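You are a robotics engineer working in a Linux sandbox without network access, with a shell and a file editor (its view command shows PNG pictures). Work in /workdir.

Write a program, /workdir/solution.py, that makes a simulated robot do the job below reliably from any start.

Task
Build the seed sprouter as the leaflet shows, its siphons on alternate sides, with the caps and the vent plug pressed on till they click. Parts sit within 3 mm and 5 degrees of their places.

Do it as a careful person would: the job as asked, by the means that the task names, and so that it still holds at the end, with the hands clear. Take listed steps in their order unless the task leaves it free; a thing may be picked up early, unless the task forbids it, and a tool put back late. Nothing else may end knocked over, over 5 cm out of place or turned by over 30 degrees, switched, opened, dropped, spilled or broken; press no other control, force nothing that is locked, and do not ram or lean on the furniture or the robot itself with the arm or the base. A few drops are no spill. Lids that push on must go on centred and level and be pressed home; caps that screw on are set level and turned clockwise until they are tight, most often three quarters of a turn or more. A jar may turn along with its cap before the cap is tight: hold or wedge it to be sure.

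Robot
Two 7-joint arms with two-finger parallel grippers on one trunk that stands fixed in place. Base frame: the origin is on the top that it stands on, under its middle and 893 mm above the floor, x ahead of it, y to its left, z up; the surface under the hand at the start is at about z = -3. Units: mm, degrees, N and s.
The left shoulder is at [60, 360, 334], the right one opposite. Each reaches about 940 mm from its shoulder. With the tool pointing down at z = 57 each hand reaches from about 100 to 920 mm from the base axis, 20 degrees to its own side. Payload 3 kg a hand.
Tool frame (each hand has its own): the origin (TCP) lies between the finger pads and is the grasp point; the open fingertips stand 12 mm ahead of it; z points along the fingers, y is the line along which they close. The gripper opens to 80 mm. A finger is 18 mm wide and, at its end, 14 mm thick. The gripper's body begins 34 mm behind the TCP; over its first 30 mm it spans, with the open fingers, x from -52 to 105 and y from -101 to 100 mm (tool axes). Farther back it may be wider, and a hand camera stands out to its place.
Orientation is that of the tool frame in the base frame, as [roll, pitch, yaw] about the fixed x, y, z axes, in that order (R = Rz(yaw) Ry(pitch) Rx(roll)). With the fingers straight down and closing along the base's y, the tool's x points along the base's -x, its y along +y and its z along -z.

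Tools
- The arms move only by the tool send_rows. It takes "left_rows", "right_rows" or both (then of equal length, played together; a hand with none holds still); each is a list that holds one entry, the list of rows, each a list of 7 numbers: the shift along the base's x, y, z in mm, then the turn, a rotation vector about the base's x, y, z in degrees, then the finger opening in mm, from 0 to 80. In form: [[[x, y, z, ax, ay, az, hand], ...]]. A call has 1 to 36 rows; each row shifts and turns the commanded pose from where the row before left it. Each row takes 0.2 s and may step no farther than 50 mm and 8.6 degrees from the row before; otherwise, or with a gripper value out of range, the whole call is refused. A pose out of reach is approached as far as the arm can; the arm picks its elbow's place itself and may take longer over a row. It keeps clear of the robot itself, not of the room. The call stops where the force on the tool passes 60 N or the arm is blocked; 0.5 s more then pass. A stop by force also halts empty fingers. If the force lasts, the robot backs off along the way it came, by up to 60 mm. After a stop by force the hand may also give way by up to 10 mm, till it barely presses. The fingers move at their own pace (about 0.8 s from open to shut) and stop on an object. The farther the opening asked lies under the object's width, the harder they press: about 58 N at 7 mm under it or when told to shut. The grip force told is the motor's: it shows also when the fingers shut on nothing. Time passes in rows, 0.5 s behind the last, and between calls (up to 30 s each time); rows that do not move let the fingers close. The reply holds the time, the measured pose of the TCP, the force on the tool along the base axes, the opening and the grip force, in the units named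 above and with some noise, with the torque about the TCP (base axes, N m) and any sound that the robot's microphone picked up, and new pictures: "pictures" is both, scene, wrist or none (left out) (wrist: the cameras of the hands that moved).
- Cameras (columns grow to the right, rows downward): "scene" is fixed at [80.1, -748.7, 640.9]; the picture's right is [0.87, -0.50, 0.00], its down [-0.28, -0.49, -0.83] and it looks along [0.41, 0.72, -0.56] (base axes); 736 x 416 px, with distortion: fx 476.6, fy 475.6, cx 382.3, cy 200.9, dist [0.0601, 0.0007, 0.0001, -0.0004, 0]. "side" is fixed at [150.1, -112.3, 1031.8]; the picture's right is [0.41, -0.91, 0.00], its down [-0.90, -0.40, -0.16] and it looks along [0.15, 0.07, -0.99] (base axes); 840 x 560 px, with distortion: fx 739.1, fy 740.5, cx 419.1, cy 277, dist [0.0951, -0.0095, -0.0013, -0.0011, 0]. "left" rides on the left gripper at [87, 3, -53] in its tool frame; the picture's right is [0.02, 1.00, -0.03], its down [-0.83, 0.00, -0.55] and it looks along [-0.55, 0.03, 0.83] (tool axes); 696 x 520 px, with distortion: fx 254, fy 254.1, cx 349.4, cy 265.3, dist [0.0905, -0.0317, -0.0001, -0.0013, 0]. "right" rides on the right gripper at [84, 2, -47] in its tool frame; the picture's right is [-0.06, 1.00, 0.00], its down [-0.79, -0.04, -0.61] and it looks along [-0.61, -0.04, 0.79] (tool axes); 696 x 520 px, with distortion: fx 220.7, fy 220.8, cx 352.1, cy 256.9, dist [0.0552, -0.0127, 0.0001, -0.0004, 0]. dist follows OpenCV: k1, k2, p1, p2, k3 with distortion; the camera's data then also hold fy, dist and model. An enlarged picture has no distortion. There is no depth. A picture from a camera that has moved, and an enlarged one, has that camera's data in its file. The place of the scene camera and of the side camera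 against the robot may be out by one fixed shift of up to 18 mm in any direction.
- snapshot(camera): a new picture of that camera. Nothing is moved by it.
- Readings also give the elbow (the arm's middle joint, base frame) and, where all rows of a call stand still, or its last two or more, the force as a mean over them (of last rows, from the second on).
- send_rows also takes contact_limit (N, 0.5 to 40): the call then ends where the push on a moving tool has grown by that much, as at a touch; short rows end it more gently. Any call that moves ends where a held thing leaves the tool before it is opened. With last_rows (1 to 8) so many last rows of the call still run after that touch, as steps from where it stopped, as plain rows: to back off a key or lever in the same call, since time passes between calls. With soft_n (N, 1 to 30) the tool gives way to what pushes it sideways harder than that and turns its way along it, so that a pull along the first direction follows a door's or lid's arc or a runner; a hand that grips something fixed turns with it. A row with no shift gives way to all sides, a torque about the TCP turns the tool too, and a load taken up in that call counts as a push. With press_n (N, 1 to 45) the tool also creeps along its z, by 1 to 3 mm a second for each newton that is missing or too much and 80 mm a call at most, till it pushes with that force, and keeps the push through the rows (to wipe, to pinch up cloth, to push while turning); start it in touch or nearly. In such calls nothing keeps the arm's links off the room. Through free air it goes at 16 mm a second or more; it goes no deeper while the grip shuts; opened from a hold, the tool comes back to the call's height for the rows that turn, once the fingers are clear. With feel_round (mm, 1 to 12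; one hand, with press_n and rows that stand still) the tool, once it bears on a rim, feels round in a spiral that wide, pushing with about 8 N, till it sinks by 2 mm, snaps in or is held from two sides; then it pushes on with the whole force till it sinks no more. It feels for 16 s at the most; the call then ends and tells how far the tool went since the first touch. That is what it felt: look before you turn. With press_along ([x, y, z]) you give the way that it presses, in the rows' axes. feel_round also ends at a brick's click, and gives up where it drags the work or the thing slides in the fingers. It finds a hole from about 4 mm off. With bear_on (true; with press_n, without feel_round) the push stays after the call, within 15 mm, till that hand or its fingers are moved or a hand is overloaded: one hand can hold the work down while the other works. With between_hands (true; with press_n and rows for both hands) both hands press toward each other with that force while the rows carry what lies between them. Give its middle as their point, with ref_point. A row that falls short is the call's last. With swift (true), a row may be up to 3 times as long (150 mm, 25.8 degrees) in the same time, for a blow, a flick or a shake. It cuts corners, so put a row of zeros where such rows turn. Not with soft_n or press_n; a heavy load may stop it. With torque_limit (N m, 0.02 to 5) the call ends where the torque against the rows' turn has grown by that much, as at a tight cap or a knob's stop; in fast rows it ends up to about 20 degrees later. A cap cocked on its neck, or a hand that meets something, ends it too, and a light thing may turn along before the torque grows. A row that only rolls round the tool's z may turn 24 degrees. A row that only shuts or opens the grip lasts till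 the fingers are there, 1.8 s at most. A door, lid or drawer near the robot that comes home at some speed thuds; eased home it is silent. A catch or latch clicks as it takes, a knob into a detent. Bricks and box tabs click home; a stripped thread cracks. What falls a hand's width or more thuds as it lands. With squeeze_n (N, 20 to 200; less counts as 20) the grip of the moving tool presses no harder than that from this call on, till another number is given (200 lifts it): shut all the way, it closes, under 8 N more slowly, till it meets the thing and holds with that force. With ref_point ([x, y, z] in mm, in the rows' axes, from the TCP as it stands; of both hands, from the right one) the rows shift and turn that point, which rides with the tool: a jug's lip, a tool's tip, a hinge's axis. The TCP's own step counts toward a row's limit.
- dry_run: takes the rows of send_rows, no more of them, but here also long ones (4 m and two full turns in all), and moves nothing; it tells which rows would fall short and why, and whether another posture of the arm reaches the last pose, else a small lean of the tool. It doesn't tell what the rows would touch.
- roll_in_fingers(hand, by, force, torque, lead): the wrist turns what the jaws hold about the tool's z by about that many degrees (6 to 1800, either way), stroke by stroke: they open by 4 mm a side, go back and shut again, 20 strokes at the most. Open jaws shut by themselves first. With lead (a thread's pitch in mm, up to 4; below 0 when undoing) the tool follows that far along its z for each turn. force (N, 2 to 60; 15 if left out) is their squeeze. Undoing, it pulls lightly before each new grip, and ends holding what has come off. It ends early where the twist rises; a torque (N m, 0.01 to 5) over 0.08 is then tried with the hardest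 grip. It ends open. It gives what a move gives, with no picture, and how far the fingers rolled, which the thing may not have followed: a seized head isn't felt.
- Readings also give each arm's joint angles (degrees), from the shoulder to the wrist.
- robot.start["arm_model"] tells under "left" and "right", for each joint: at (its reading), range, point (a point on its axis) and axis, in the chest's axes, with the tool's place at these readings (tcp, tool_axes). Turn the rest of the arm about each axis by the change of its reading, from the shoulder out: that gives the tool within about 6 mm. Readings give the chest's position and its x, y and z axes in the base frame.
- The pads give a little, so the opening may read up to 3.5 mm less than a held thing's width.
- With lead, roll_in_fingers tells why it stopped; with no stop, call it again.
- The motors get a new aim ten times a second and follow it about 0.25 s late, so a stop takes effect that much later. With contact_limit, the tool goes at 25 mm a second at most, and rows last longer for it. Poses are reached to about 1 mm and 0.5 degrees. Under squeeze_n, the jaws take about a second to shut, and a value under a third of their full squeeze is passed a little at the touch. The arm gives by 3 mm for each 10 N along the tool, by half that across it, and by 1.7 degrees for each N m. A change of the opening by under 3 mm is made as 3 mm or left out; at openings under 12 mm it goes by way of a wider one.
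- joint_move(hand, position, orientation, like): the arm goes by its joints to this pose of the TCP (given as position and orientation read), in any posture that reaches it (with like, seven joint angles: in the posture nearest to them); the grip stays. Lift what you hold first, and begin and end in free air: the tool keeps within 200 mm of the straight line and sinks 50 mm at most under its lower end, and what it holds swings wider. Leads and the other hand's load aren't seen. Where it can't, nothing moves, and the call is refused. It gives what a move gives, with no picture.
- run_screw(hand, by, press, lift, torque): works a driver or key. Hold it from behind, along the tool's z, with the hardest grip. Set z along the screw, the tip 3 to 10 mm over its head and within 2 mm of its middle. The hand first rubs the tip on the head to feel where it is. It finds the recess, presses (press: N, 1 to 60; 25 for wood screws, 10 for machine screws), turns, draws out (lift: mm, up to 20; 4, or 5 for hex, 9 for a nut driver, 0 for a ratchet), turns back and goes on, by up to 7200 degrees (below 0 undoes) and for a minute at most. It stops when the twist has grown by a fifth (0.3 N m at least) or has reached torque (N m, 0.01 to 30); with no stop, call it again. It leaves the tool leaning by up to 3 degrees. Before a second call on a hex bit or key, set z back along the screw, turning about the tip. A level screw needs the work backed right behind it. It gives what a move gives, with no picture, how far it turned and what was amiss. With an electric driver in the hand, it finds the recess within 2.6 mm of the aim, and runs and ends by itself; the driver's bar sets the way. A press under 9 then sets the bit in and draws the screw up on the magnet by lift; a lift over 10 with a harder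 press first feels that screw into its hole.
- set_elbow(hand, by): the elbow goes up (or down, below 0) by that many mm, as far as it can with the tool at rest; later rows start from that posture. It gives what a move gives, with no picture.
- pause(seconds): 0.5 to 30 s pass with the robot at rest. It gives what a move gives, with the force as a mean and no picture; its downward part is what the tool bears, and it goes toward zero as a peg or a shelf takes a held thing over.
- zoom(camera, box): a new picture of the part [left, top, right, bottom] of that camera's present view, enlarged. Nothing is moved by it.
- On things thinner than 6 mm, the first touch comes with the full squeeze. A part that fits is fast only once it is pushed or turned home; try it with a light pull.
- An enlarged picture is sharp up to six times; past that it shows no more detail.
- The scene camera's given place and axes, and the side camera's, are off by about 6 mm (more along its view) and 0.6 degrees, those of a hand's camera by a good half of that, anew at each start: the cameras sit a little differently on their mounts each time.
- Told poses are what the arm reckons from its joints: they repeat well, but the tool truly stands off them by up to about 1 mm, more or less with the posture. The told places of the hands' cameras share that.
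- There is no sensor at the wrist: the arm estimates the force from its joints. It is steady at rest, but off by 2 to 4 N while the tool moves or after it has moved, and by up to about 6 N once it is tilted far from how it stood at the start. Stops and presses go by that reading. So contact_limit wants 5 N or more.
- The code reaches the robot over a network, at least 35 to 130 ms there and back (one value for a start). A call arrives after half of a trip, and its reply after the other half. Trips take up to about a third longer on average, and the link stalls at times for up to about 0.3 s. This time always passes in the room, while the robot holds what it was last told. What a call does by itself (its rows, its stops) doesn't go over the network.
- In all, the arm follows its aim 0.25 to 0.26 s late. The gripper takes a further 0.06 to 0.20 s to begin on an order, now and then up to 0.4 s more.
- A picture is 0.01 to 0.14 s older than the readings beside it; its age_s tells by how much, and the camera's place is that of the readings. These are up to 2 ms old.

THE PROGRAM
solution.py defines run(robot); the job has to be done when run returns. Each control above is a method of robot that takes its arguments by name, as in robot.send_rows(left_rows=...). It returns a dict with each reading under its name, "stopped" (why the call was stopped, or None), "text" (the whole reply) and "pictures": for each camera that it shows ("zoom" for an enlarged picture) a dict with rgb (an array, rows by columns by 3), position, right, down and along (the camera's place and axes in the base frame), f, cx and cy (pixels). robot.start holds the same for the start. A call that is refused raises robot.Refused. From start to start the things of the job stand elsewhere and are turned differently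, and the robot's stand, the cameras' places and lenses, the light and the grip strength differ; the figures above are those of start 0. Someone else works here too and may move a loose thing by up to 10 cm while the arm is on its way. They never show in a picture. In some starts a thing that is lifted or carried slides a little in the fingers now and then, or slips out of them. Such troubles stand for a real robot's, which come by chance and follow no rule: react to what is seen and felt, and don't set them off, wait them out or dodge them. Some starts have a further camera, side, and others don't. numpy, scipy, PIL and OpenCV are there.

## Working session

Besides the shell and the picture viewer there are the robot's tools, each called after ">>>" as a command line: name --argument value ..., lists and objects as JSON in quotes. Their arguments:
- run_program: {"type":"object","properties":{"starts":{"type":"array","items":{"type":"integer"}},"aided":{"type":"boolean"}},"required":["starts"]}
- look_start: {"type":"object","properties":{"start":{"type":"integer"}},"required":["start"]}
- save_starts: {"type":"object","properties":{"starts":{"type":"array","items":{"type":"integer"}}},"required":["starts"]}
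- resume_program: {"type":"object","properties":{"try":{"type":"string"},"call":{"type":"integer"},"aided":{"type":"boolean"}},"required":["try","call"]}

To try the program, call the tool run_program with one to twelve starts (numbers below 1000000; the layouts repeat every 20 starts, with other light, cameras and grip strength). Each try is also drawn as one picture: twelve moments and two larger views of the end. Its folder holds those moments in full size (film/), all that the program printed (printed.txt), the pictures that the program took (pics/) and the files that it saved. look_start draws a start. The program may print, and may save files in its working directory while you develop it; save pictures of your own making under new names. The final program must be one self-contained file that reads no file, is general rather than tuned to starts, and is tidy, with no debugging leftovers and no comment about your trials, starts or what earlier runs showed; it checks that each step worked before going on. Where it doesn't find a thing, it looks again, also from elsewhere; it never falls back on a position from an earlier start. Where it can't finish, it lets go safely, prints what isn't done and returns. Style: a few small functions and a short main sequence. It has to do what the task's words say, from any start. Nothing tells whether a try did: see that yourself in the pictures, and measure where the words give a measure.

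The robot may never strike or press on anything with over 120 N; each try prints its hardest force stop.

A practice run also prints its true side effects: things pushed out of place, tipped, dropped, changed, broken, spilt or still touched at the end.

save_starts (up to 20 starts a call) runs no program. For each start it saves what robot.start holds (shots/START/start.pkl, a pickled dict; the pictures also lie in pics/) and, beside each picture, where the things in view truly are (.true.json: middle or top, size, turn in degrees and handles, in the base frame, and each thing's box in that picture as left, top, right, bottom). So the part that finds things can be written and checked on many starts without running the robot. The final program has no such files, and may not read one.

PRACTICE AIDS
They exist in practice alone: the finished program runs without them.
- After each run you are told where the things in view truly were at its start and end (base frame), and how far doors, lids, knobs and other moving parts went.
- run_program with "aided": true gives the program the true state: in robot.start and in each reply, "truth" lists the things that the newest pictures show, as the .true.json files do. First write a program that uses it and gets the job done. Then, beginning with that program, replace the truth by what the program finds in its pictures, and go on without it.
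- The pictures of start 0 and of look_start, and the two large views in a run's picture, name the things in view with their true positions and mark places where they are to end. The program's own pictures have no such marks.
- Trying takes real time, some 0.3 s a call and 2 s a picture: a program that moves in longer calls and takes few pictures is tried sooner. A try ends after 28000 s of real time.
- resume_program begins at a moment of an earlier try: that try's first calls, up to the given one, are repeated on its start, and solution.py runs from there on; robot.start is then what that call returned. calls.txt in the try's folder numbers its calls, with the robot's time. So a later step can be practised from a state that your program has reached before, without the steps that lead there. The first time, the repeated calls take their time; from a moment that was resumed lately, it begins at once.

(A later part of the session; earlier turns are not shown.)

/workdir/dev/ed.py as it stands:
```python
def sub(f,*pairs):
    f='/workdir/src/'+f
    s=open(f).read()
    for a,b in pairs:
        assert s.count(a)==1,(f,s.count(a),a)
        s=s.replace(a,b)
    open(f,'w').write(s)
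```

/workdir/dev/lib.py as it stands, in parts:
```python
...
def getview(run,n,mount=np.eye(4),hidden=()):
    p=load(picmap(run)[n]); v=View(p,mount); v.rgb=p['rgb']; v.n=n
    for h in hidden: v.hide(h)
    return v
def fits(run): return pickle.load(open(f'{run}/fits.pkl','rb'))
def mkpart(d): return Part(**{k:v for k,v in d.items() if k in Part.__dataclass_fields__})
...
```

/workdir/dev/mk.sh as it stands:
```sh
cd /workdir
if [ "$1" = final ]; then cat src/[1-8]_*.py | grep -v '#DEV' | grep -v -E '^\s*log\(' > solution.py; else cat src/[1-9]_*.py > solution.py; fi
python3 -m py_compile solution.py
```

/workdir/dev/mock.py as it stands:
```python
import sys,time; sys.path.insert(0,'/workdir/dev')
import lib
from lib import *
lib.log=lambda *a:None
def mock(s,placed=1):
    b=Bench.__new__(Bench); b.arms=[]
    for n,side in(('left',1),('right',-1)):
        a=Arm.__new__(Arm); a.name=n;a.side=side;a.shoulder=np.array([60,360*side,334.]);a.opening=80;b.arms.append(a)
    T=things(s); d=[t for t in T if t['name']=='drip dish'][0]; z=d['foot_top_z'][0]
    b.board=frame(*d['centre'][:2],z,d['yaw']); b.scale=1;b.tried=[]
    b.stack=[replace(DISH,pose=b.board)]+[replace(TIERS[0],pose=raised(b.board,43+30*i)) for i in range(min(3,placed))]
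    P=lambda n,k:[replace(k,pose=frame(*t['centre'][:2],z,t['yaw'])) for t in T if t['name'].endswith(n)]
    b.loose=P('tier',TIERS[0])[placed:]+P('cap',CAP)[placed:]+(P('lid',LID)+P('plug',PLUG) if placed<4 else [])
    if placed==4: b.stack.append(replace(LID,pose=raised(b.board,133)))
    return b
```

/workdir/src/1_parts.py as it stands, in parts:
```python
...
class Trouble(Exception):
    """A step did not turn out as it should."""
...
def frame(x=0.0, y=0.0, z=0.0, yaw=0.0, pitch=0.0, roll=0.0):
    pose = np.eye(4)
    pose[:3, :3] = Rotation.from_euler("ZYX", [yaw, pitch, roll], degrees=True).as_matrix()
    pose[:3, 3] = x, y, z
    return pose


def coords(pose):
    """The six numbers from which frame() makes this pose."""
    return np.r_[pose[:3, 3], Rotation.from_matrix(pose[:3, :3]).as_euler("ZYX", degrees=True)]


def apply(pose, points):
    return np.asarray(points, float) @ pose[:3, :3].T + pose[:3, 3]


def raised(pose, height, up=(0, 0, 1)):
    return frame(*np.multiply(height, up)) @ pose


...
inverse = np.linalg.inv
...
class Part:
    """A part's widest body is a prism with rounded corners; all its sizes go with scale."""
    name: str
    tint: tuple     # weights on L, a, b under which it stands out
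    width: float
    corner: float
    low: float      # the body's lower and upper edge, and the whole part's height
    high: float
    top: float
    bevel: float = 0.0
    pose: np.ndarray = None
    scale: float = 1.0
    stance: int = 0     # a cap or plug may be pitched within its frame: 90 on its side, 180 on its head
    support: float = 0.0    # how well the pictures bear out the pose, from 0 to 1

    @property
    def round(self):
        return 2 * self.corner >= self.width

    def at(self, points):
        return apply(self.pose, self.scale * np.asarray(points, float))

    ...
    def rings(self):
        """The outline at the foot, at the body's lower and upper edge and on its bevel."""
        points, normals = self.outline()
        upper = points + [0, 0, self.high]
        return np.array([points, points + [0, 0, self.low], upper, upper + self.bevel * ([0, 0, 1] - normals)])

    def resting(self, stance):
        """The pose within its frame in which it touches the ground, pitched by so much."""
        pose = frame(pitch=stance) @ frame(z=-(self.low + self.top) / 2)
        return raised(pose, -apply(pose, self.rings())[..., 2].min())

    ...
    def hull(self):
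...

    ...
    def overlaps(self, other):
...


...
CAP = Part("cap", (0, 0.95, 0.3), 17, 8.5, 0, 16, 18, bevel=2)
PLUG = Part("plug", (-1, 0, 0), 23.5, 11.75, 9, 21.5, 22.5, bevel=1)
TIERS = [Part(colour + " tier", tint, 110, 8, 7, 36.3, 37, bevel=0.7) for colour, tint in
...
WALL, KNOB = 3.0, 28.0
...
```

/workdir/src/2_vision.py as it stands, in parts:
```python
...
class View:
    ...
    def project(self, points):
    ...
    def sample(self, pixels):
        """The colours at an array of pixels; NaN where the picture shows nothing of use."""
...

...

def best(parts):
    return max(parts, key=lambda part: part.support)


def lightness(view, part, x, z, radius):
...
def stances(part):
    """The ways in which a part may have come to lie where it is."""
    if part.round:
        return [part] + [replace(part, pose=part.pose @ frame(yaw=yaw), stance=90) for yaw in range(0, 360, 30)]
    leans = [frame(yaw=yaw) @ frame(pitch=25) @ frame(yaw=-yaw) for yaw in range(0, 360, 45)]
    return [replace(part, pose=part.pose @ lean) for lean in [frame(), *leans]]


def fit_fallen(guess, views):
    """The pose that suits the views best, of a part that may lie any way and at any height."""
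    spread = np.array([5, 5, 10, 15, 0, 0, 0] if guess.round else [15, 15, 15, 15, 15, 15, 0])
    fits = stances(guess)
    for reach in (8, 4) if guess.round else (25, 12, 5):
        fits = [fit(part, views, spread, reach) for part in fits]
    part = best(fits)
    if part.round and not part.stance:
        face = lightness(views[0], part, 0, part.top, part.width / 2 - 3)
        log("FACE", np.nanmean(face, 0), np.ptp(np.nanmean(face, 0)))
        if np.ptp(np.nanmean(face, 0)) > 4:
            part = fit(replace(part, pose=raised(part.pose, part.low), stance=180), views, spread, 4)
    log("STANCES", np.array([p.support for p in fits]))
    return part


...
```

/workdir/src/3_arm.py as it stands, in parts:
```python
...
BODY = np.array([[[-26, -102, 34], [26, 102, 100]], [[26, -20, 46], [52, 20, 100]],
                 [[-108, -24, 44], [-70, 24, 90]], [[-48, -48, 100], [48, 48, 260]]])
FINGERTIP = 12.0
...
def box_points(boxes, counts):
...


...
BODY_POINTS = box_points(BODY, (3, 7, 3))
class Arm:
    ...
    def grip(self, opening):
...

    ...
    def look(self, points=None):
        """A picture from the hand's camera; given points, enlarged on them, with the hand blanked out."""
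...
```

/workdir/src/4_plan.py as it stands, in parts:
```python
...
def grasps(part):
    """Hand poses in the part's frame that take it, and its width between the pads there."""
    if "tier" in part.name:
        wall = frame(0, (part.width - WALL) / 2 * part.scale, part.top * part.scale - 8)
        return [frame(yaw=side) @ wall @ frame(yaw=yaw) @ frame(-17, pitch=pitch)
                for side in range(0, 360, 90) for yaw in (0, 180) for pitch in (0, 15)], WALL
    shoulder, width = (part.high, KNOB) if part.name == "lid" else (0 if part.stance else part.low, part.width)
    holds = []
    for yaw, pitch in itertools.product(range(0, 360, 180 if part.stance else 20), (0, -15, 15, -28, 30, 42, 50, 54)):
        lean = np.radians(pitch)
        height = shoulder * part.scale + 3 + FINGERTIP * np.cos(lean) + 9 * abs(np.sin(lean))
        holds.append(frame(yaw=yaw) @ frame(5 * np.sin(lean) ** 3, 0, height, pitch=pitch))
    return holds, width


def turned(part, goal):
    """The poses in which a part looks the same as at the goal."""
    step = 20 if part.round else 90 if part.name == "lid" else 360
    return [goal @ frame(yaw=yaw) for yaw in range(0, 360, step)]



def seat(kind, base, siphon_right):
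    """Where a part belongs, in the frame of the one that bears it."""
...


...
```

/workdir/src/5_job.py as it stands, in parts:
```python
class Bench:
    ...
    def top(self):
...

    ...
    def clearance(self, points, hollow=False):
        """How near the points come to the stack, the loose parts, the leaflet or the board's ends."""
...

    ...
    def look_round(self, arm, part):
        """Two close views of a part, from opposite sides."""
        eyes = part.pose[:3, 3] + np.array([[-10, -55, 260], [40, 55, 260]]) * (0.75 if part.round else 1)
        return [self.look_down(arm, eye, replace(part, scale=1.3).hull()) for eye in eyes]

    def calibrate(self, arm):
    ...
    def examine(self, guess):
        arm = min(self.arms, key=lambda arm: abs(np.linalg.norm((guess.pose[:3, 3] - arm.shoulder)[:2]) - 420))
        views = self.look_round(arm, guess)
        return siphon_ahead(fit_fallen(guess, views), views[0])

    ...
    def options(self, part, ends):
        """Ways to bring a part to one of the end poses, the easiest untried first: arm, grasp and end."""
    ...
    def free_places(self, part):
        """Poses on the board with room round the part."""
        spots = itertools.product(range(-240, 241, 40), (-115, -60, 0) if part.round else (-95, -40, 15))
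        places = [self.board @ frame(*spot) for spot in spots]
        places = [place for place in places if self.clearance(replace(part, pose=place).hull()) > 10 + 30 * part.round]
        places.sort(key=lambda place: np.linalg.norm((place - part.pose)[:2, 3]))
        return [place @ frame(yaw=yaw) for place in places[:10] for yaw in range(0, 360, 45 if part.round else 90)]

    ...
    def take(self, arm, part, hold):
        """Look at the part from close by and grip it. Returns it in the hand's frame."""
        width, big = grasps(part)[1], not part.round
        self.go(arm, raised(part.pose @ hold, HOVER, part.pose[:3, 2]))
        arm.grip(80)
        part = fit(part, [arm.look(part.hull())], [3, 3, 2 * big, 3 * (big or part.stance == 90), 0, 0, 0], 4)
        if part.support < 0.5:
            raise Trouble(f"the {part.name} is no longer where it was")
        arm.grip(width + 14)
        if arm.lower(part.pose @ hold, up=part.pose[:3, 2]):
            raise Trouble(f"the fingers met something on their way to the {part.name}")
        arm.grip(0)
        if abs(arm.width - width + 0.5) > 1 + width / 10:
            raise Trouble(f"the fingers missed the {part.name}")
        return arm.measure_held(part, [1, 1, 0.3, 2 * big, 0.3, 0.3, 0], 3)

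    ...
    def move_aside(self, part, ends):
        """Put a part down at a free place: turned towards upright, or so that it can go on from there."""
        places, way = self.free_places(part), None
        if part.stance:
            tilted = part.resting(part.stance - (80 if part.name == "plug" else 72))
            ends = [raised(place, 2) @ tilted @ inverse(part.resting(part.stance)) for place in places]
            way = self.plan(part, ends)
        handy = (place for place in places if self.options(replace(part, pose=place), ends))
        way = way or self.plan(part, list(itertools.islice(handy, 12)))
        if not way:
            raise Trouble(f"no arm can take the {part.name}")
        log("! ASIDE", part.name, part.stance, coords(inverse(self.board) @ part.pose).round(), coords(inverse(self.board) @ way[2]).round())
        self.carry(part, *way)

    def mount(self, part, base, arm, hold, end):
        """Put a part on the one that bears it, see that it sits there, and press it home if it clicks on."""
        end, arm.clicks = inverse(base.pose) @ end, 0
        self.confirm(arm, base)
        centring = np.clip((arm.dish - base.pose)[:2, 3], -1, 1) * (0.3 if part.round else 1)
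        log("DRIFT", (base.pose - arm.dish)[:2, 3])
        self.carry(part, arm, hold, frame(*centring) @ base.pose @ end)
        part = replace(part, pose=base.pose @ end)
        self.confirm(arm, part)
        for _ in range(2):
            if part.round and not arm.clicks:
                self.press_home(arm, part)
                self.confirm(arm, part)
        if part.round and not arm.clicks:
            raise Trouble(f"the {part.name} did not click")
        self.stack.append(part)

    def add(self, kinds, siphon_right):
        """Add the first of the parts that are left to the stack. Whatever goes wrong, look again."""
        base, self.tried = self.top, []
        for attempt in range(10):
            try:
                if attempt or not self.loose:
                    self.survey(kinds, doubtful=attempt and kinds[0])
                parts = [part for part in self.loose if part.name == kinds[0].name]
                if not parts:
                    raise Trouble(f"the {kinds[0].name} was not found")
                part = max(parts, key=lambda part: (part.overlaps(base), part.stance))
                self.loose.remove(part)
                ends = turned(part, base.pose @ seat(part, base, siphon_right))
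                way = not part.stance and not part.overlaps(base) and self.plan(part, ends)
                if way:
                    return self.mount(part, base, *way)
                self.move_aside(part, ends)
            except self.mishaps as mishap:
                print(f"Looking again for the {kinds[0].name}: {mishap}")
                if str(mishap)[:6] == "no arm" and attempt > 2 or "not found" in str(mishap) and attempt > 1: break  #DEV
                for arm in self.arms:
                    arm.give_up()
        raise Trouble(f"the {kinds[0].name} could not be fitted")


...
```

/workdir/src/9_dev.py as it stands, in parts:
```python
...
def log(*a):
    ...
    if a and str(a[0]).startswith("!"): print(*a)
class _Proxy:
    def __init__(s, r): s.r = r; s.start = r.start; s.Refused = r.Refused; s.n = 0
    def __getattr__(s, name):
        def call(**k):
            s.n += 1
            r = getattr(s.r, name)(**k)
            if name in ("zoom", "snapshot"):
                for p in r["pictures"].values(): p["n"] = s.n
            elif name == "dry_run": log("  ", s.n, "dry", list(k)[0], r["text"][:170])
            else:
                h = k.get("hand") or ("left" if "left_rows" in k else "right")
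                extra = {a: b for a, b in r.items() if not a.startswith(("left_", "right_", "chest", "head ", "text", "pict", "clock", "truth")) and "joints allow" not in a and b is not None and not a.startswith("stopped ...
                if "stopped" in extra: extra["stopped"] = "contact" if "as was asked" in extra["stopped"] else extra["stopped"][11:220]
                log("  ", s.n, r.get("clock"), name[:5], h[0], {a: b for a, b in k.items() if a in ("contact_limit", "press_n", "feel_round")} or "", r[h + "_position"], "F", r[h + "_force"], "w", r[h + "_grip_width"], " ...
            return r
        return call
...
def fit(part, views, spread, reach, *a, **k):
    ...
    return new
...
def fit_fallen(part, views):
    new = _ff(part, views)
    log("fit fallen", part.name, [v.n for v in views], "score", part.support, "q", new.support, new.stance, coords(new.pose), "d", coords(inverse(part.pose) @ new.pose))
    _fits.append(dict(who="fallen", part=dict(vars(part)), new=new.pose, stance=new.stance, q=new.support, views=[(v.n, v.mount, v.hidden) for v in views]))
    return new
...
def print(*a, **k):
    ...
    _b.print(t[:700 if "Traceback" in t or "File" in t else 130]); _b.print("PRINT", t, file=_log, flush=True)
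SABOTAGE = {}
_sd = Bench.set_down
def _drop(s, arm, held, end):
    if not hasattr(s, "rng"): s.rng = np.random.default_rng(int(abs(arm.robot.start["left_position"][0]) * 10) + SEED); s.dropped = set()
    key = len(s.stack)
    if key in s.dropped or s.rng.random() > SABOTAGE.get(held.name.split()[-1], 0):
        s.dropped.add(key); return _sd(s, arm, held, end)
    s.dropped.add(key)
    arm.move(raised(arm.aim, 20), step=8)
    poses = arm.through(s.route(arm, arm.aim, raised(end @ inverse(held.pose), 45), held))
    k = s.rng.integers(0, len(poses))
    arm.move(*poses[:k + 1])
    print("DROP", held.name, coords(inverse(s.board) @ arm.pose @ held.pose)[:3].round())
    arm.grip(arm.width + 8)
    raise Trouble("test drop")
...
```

View /workdir/runs/021_start106/film.png

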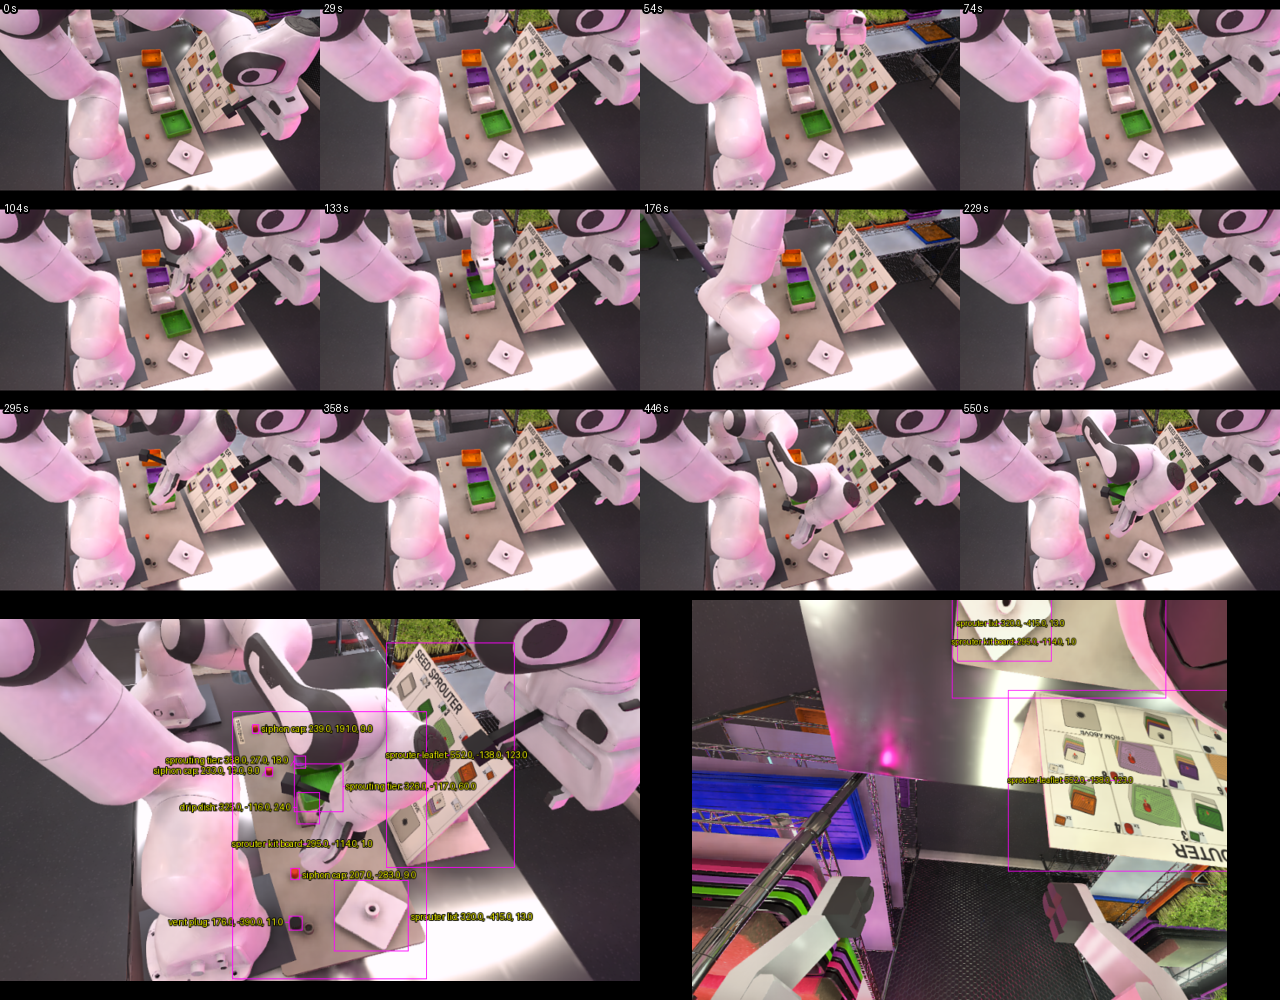

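```bash
cd /workdir && cat > /tmp/a.py <<'E'
import sys; sys.path.insert(0,'/workdir/dev')
from fk import *
b=mock(8,3); arm=b.arms[1]
b.loose=[p for p in b.loose if p.name!='cap']
dense=box_points(BODY,(11,41,15))
for z in (120,92,77,50,18):
    P=frame(189,-262,z,87.5,50)
    print(z,b.clearance(apply(P,BODY_POINTS)).round(1),b.clearance(apply(P,dense)).round(1), np.linalg.norm(apply(P,dense)[:,:2]-[60,-360],axis=1).min().round())
E
python3 /tmp/a.py; cat runs/020_start8/printed.txt | cut -c1-150; grep -h "fit survey\|fallen" runs/020_start8/log.txt | tail -8 | cut -c1-150; sed -n 494p runs/020_start8/calls.txt | cut -c1-300
```

```text
DROP green tier [-212.   16.   60.]
green tier: test drop
DROP orange tier [ 64.  10. 101.]
orange tier: test drop
! ASIDE orange tier 0 [  69.    4.   39. -178.  -60.   -2.] [120.  15.   0. -90.   0.   0.]
DROP purple tier [-88.   7. 130.]
purple tier: test drop
! ASIDE purple tier 0 [-62. -28.  57.  99.  -0. -81.] [-120.  -95.    0.  180.    0.    0.]
Not done: the right arm stopped in row 20 (right hand): the force on the tool passed its limit at 77 N (the readings are from afte
fit survey lid [449] score 0.39 q 0.49 [218.16 119.39   2.07 -92.71   0.    -0.  ] d [-1.3   1.23  0.02 -0.08  0.   -0.  ] 107.36
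fit survey lid [450] score 0.37 q 0.49 [222.31 210.03   2.06 -92.58  -0.     0.  ] d [-2.05 -0.78  0.01  0.05 -0.    0.  ] 107.36
fit survey plug [451] score 0.4 q 0.42 [184.04  57.33   2.05 -92.63  -0.     0.  ] d [ 2.25  4.   -0.    0.   -0.    0.  ] 107.36
fit survey plug [452] score 0.37 q 0.37 [175.27 -28.55   2.04 -92.65  -0.    -0.  ] d [-0.55  0.17 -0.01 -0.02 -0.   -0.  ] 107.36
fit survey cap [458] score 0.79 q 0.91 [ 189.31 -261.94    1.98  -92.64    0.     -0.  ] d [ 0.95  0.91 -0.07 -0.01  0.   -0.  ] 107.36
fit survey lid [459] score 0.89 q 1.0 [ 309.37 -394.61    2.1   -17.59   -0.     -0.  ] d [ 0.18 -0.96  0.05  0.04 -0.   -0.  ] 107.36
fit survey plug [460] score 0.59 q 0.96 [ 183.32 -381.48    2.04  -92.59   -0.     -0.  ] d [-0.37  0.41 -0.01  0.04 -0.   -0.  ] 107.36
fit fallen purple tier [462, 464] score 0.89 q 0.99 0 [225.86  17.04   2.15 -93.29  -0.02   0.06] d [ 0.01 -0.17  0.12  0.1  -0.02  0.06]
494 897.8 s send_rowsTraceback (most recent call last):
  File "/tmp/a.py", line 3, in <module>
    b=mock(8,3); arm=b.arms[1]
  File "/workdir/dev/mock.py", line 9, in mock
    T=things(s); d=[t for t in T if t['name']=='drip dish'][0]; z=d['foot_top_z'][0]
                   ~~~~~~~~~~~~~~~~~~~~~~~~~~~~~~~~~~~~~~~~^^^
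IndexError: list index out of range
```

View /workdir/runs/020_start8/film/11_905s.png

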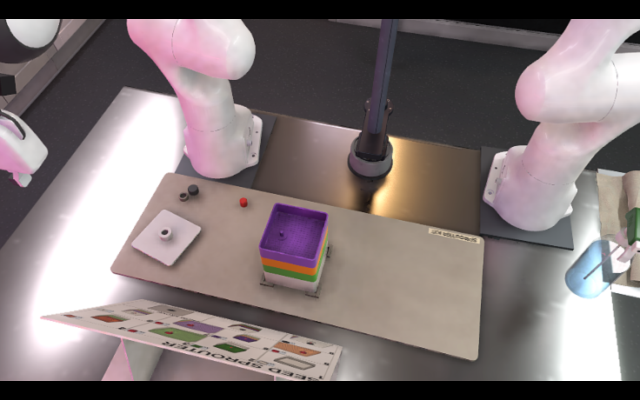

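```bash
cd /workdir && sed -i 's/mock(8,3)/mock(28,3)/' /tmp/a.py && python3 /tmp/a.py
```

```text
120 18.1 18.1 115.0
92 12.2 12.2 115.0
77 12.2 12.2 115.0
50 12.2 12.2 115.0
18 12.2 12.2 115.0
```

```bash
cd /workdir && tail -8 runs/021_start106/log.txt | cut -c1-330; sed -n 494,499p runs/020_start6/log.txt | cut -c1-330; grep -h "out of reach" runs/0*/log.txt | grep -o "(row [0-9]*: [^;]*" | sed 's/row [0-9]*//' | sort | uniq -c
```

```text
fit fallen cap [312, 314] score 0.97 q 0.95 0 [239.67 190.39   0.09 -99.23  -0.    -0.  ] d [ 1.13 -0.14  0.17 -3.48 -0.    0.  ]
   315 539.5 send_ r  [468.6, -470.0, 400.6] F [-1.2, 1.9, 0.0] w 79.4 q [-10 -24  -4 133  -1  70 -13] 
   316 540.4 joint r  [469.9, -469.9, 400.4] F [-0.5, 1.3, -0.8] w 79.4 q [-15 -24   0 133   0  70 -15] 
   317 547.8 send_ l  [242.0, -319.5, 115.2] F [1.3, -2.2, -0.6] w 80.0 q [ 60  78  32  27 -12 105  38] {'left hand out of reach, approached as far as the arm can': 'row 33 (row 33: the arm is stretched; short by 8.0 mm and 0.0 degrees)'}
PRINT cap: the left arm fell short
   318 549.5 send_ l  [240.9, -317.7, 174.0] F [2.8, 0.3, 0.4] w 80.0 q [ 61  73  29  26  -7 110  39] 
PRINT Not done: the cap could not be fitted. Still to be fitted: cap, orange tier, cap, purple tier, cap, lid, plug.
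   319 550.3 send_ l  [240.9, -316.9, 181.4] F [1.8, -0.5, 1.3] w 80.0 q [ 62  73  29  24  -7 111  39] {'left hand out of reach, approached as far as the arm can': 'row 1 (row 1: the arm is stretched; short by 8.0 mm and 0.0 degrees)'}
   420 715.8 send_ r  [223.0, -283.0, 38.6] F [-2.8, -2.0, 0.3] w 26.4 q [ 15   4  17 173 -49  33   0] {'right hand out of reach, approached as far as the arm can': "row 2 (row 2: the arm would meet the robot's body; short by 10.0 mm and 0.0 degrees)"}
      4 (: joint 4 at its end (1 is at the shoulder)
     10 (: the arm is stretched
      1 (: the arm would meet the other arm
      1 (: the arm would meet the robot's body
```

```bash
cd /workdir && cat > /tmp/e.py <<'E'
import sys; sys.path.insert(0,'/workdir/dev')
from ed import sub
sub('1_parts.py',
('''    bevel: float = 0.0
''','''    bevel: float = 0.0
    inset: float = 0.0      # how far the foot stands back from the body
'''),
('''        return np.array([points, points + [0, 0, self.low], upper, upper + self.bevel * ([0, 0, 1] - normals)])''',
'''        return np.array([points - self.inset * normals, points + [0, 0, self.low],
                         upper, upper + self.bevel * ([0, 0, 1] - normals)])'''),
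('22.5, bevel=1)','22.5, bevel=1, inset=7)'))
sub('2_vision.py',
('''        return [part] + [replace(part, pose=part.pose @ frame(yaw=yaw), stance=90) for yaw in range(0, 360, 30)]''',
'''        return [part] + [replace(part, pose=part.pose @ frame(yaw=yaw), stance=stance)
                         for stance in ((52, 90) if part.inset else (90,)) for yaw in range(0, 360, 30)]'''),
('''    part = best(fits)
    if part.round and not''','''    feet = np.array([part.at(part.resting(part.stance)[:3] @ [0, 0, 2.5, 1]) for part in fits])
    tints = np.nan_to_num([view.sample(view.project(feet[None]))[0] @ guess.tint for view in views]).mean(0)
    part = fits[np.argmax([part.support for part in fits] + tints * guess.inset / 1000)]
    if part.round and not'''))
sub('4_plan.py',
('''    shoulder, width = (part.high, KNOB) if part.name == "lid" else (0 if part.stance else part.low, part.width)
    holds = []
''','''    shoulder, width = (part.high, KNOB) if part.name == "lid" else (part.low, part.width)
    limits, holds = (frame(), part.resting(part.stance) @ frame(z=shoulder * part.scale)), []
'''),
('''        lean = np.radians(pitch)
        height = shoulder * part.scale + 3 + FINGERTIP * np.cos(lean) + 9 * abs(np.sin(lean))
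        holds.append(frame(yaw=yaw) @ frame(5 * np.sin(lean) ** 3, 0, height, pitch=pitch))
''','''        hold = frame(yaw=yaw) @ frame(5 * np.sin(np.radians(pitch)) ** 3, pitch=pitch)
        for plane in limits:
            tips = apply(inverse(plane) @ hold, [[-9, 0, -FINGERTIP], [9, 0, -FINGERTIP]])
            hold = raised(hold, max(0, 3 - tips[:, 2].min()), plane[:3, 2])
        holds.append(hold)
'''),
('''    return [goal @ frame(yaw=yaw) for yaw in range(0, 360, step)]

''','''    return [goal @ frame(yaw=yaw) @ inverse(part.resting(part.stance)) for yaw in range(0, 360, step)]
'''),
('''"""The poses in which a part looks the same as at the goal."""''','''"""The poses in which a part stands upright at the goal and looks the same."""'''))
sub('5_job.py',
('''        eyes = part.pose[:3, 3] + np.array([[-10, -55, 260], [40, 55, 260]]) * (0.75 if part.round else 1)
''','''        eyes = part.pose[:3, 3] + np.array([[-10, -55, 260], [40, 55, 260]]) * (0.75 if part.round else 1)
        eyes[:, 0] = np.maximum(eyes[:, 0], 215)
'''),
('''        arm = min(self.arms, key=lambda arm: abs(np.linalg.norm((guess.pose[:3, 3] - arm.shoulder)[:2]) - 420))
        views = self.look_round(arm, guess)
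''','''        views = self.look_round(self.arms[int(guess.pose[1, 3] < 0)], guess)
'''),
('range(-240, 241, 40)','range(-320, 321, 40)'),
('''        part = fit(part, [arm.look(part.hull())], [3, 3, 2 * big, 3 * (big or part.stance == 90), 0, 0, 0], 4)
        if part.support < 0.5:
            raise Trouble(f"the {part.name} is no longer where it was")
''','''        above = arm.look(part.hull())
        part = refind(part, [above], [3, 3, 2 * big, 3 * (big or part.stance > 0), 0, 0, 0])
'''),
('''        arm.grip(0)
        if abs(''','''        if part.round:
            part = refind(part, [above, arm.look(part.hull())], [3, 3, 3, 0, 0, 0, 0])
        arm.grip(0)
        if abs('''),
('''part.resting(part.stance - (80 if part.name == "plug" else 72))''','''part.resting(max(0, part.stance - 73))'''),
('''        part = replace(part, pose=base.pose @ end)
''','''        part = replace(part, pose=base.pose @ end @ part.resting(part.stance), stance=0)
'''),
('''way = not part.stance and not part.overlaps(base)''','''way = not part.overlaps(base)'''))
sub('2_vision.py',('''


def best(parts):''','''

def refind(part, views, spread):
    part = fit(part, views, spread, 4)
    if part.support < 0.5:
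        raise Trouble(f"the {part.name} is no longer where it was")
    return part


def best(parts):'''))
sub('9_dev.py',
('''    if key in s.dropped or s.rng.random() > SABOTAGE.get(held.name.split()[-1], 0):
        s.dropped.add(key); return _sd(s, arm, held, end)
    s.dropped.add(key)
''','''    s.dropped.append(key)
    if s.dropped.count(key) - 1 + s.rng.random() > SABOTAGE.get(held.name.split()[-1], 0):
        return _sd(s, arm, held, end)
'''),('s.dropped = set()','s.dropped = []'),
('SABOTAGE = {}','SABOTAGE = dict(plug=3)'),
('''            if name in ("zoom", "snapshot"):
''','''            if name in ("zoom", "snapshot"):
                for t in r.get("truth") or []:
                    if isinstance(t, dict) and "centre" in t: TRUTH[t["name"].split()[-1]] = (s.n, t["centre"], t.get("tilt"))
'''),
('class _Proxy:','TRUTH = {}\nclass _Proxy:'),
('''    _fits.append(dict(who="fallen"''','''    log("TRUTH", TRUTH.get(part.name))
    _fits.append(dict(who="fallen"'''))
E
python3 /tmp/e.py && sh dev/mk.sh && cat > /tmp/a.py <<'E'
import sys; sys.path.insert(0,'/workdir/dev')
from mock import *
import lib
lib.log=lambda *a: print(*a) if a[0] in('FACE',) else None
for e in fits('runs/020_start7'):
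    if e['who']=='fallen' and e['part']['name']=='plug':
        t=time.time();p=fit_fallen(replace(mkpart(e['part']),inset=7),[getview('runs/020_start7',*v) for v in e['views']])
        print(e['views'][0][0],round(e['q'],2),'->',p.stance,round(p.support,2),coords(p.pose),round(time.time()-t,1))
b=mock(2,4)
for st in (0,52,90,180):
  for xy in ((240,-100),(120,-60),(0,-115)):
    o=[]
    for yaw in range(0,360,60) if st else (0,):
        p=replace(PLUG,pose=b.board@frame(*xy,0,yaw),stance=st)
        op=b.options(p,turned(p,b.top.pose@seat(p,b.top,1)))
        o.append((len(op),op[0][0].name[0],int(round(coords(op[0][1])[4]))) if op else 0)
    print(st,xy,o)
E
python3 /tmp/a.py
```

```text
586 0.65 -> 52 0.87 [ 320.8   -72.89  145.53 -130.91    0.      0.  ] 5.0
FACE [57.15 57.36 55.66 53.1  50.64 49.81 47.08 44.89 43.5  43.51 43.7  43.47 43.21 43.61 44.25 45.15 46.03 47.22 47.7  47.8  47.36 47.31] 14.151741
590 0.35 -> 180 0.22 [ 296.93 -364.91   40.14  -87.38    0.     -0.  ] 5.5
596 0.16 -> 52 0.09 [ 397.59  189.73   34.81 -172.23    0.      0.  ] 4.7
600 0.16 -> 90 0.16 [417.57 103.46  34.42  11.28   0.     0.  ] 4.8
606 0.32 -> 90 0.31 [ 395.69  -19.21  134.97 -169.23   -0.      0.  ] 5.2
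651 0.64 -> 52 0.87 [ 223.79  -74.67    4.85 -175.13   -0.     -0.  ] 4.8
FACE [63.89 64.11 63.45 58.69 56.48 53.14 50.56 49.52 48.54 48.21 48.53 48.38 48.39 49.23 49.8  50.12 50.69 51.54 52.14 51.99 52.62 53.81] 15.896427
657 0.36 -> 180 0.22 [ 297.11 -365.1    39.7   -76.19    0.     -0.  ] 5.4
663 0.17 -> 52 0.08 [ 397.3   190.03   35.59 -171.15    0.      0.  ] 4.8
667 0.16 -> 52 0.09 [ 413.4   103.16   35.76 -170.13    0.     -0.  ] 4.7
673 0.33 -> 90 0.31 [ 394.12   -8.86  131.04 -169.48   -0.      0.  ] 5.2
701 0.63 -> 52 0.86 [ 223.72  -74.55    4.47 -174.58    0.     -0.  ] 4.8
707 0.38 -> 52 0.33 [ 294.84 -359.43   -4.49  102.4     0.     -0.  ] 5.6
713 0.16 -> 52 0.08 [ 396.6   194.18   38.41 -169.      0.     -0.  ] 4.8
717 0.17 -> 90 0.17 [417.65 103.8   34.34  11.9    0.     0.  ] 4.8
723 0.33 -> 90 0.3 [ 402.9   -57.05  131.5  -169.54   -0.     -0.  ] 5.6
0 (240, -100) [(40, 'l', 0)]
0 (120, -60) [(40, 'r', 0)]
0 (0, -115) [(16, 'r', -15)]
52 (240, -100) [0, (10, 'r', 42), (22, 'l', 0), (6, 'r', 42), 0, (5, 'l', 0)]
52 (120, -60) [(12, 'r', 0), 0, (2, 'l', -15), (1, 'r', -15), 0, (10, 'l', -15)]
52 (0, -115) [0, (2, 'l', -15), (2, 'r', -15), 0, (4, 'l', -15), (4, 'r', -15)]
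90 (240, -100) [0, (12, 'r', 42), (15, 'r', 30), (6, 'r', 42), 0, 0]
90 (120, -60) [(7, 'l', 42), 0, 0, 0, 0, (8, 'l', -15)]
90 (0, -115) [0, 0, 0, 0, (2, 'l', -15), (2, 'r', -15)]
180 (240, -100) [0, 0, 0, 0, 0, 0]
180 (120, -60) [0, 0, 0, 0, 0, 0]
180 (0, -115) [0, 0, 0, 0, 0, 0]
```

```bash
cd /workdir && python3 - <<'E'
import sys; sys.path.insert(0,'/workdir/dev')
from ed import sub
sub('5_job.py',('''way = not part.overlaps(base)''','''way = (part.round or not part.overlaps(base))'''))
E
sh dev/mk.sh
```

```text
(no output)
```

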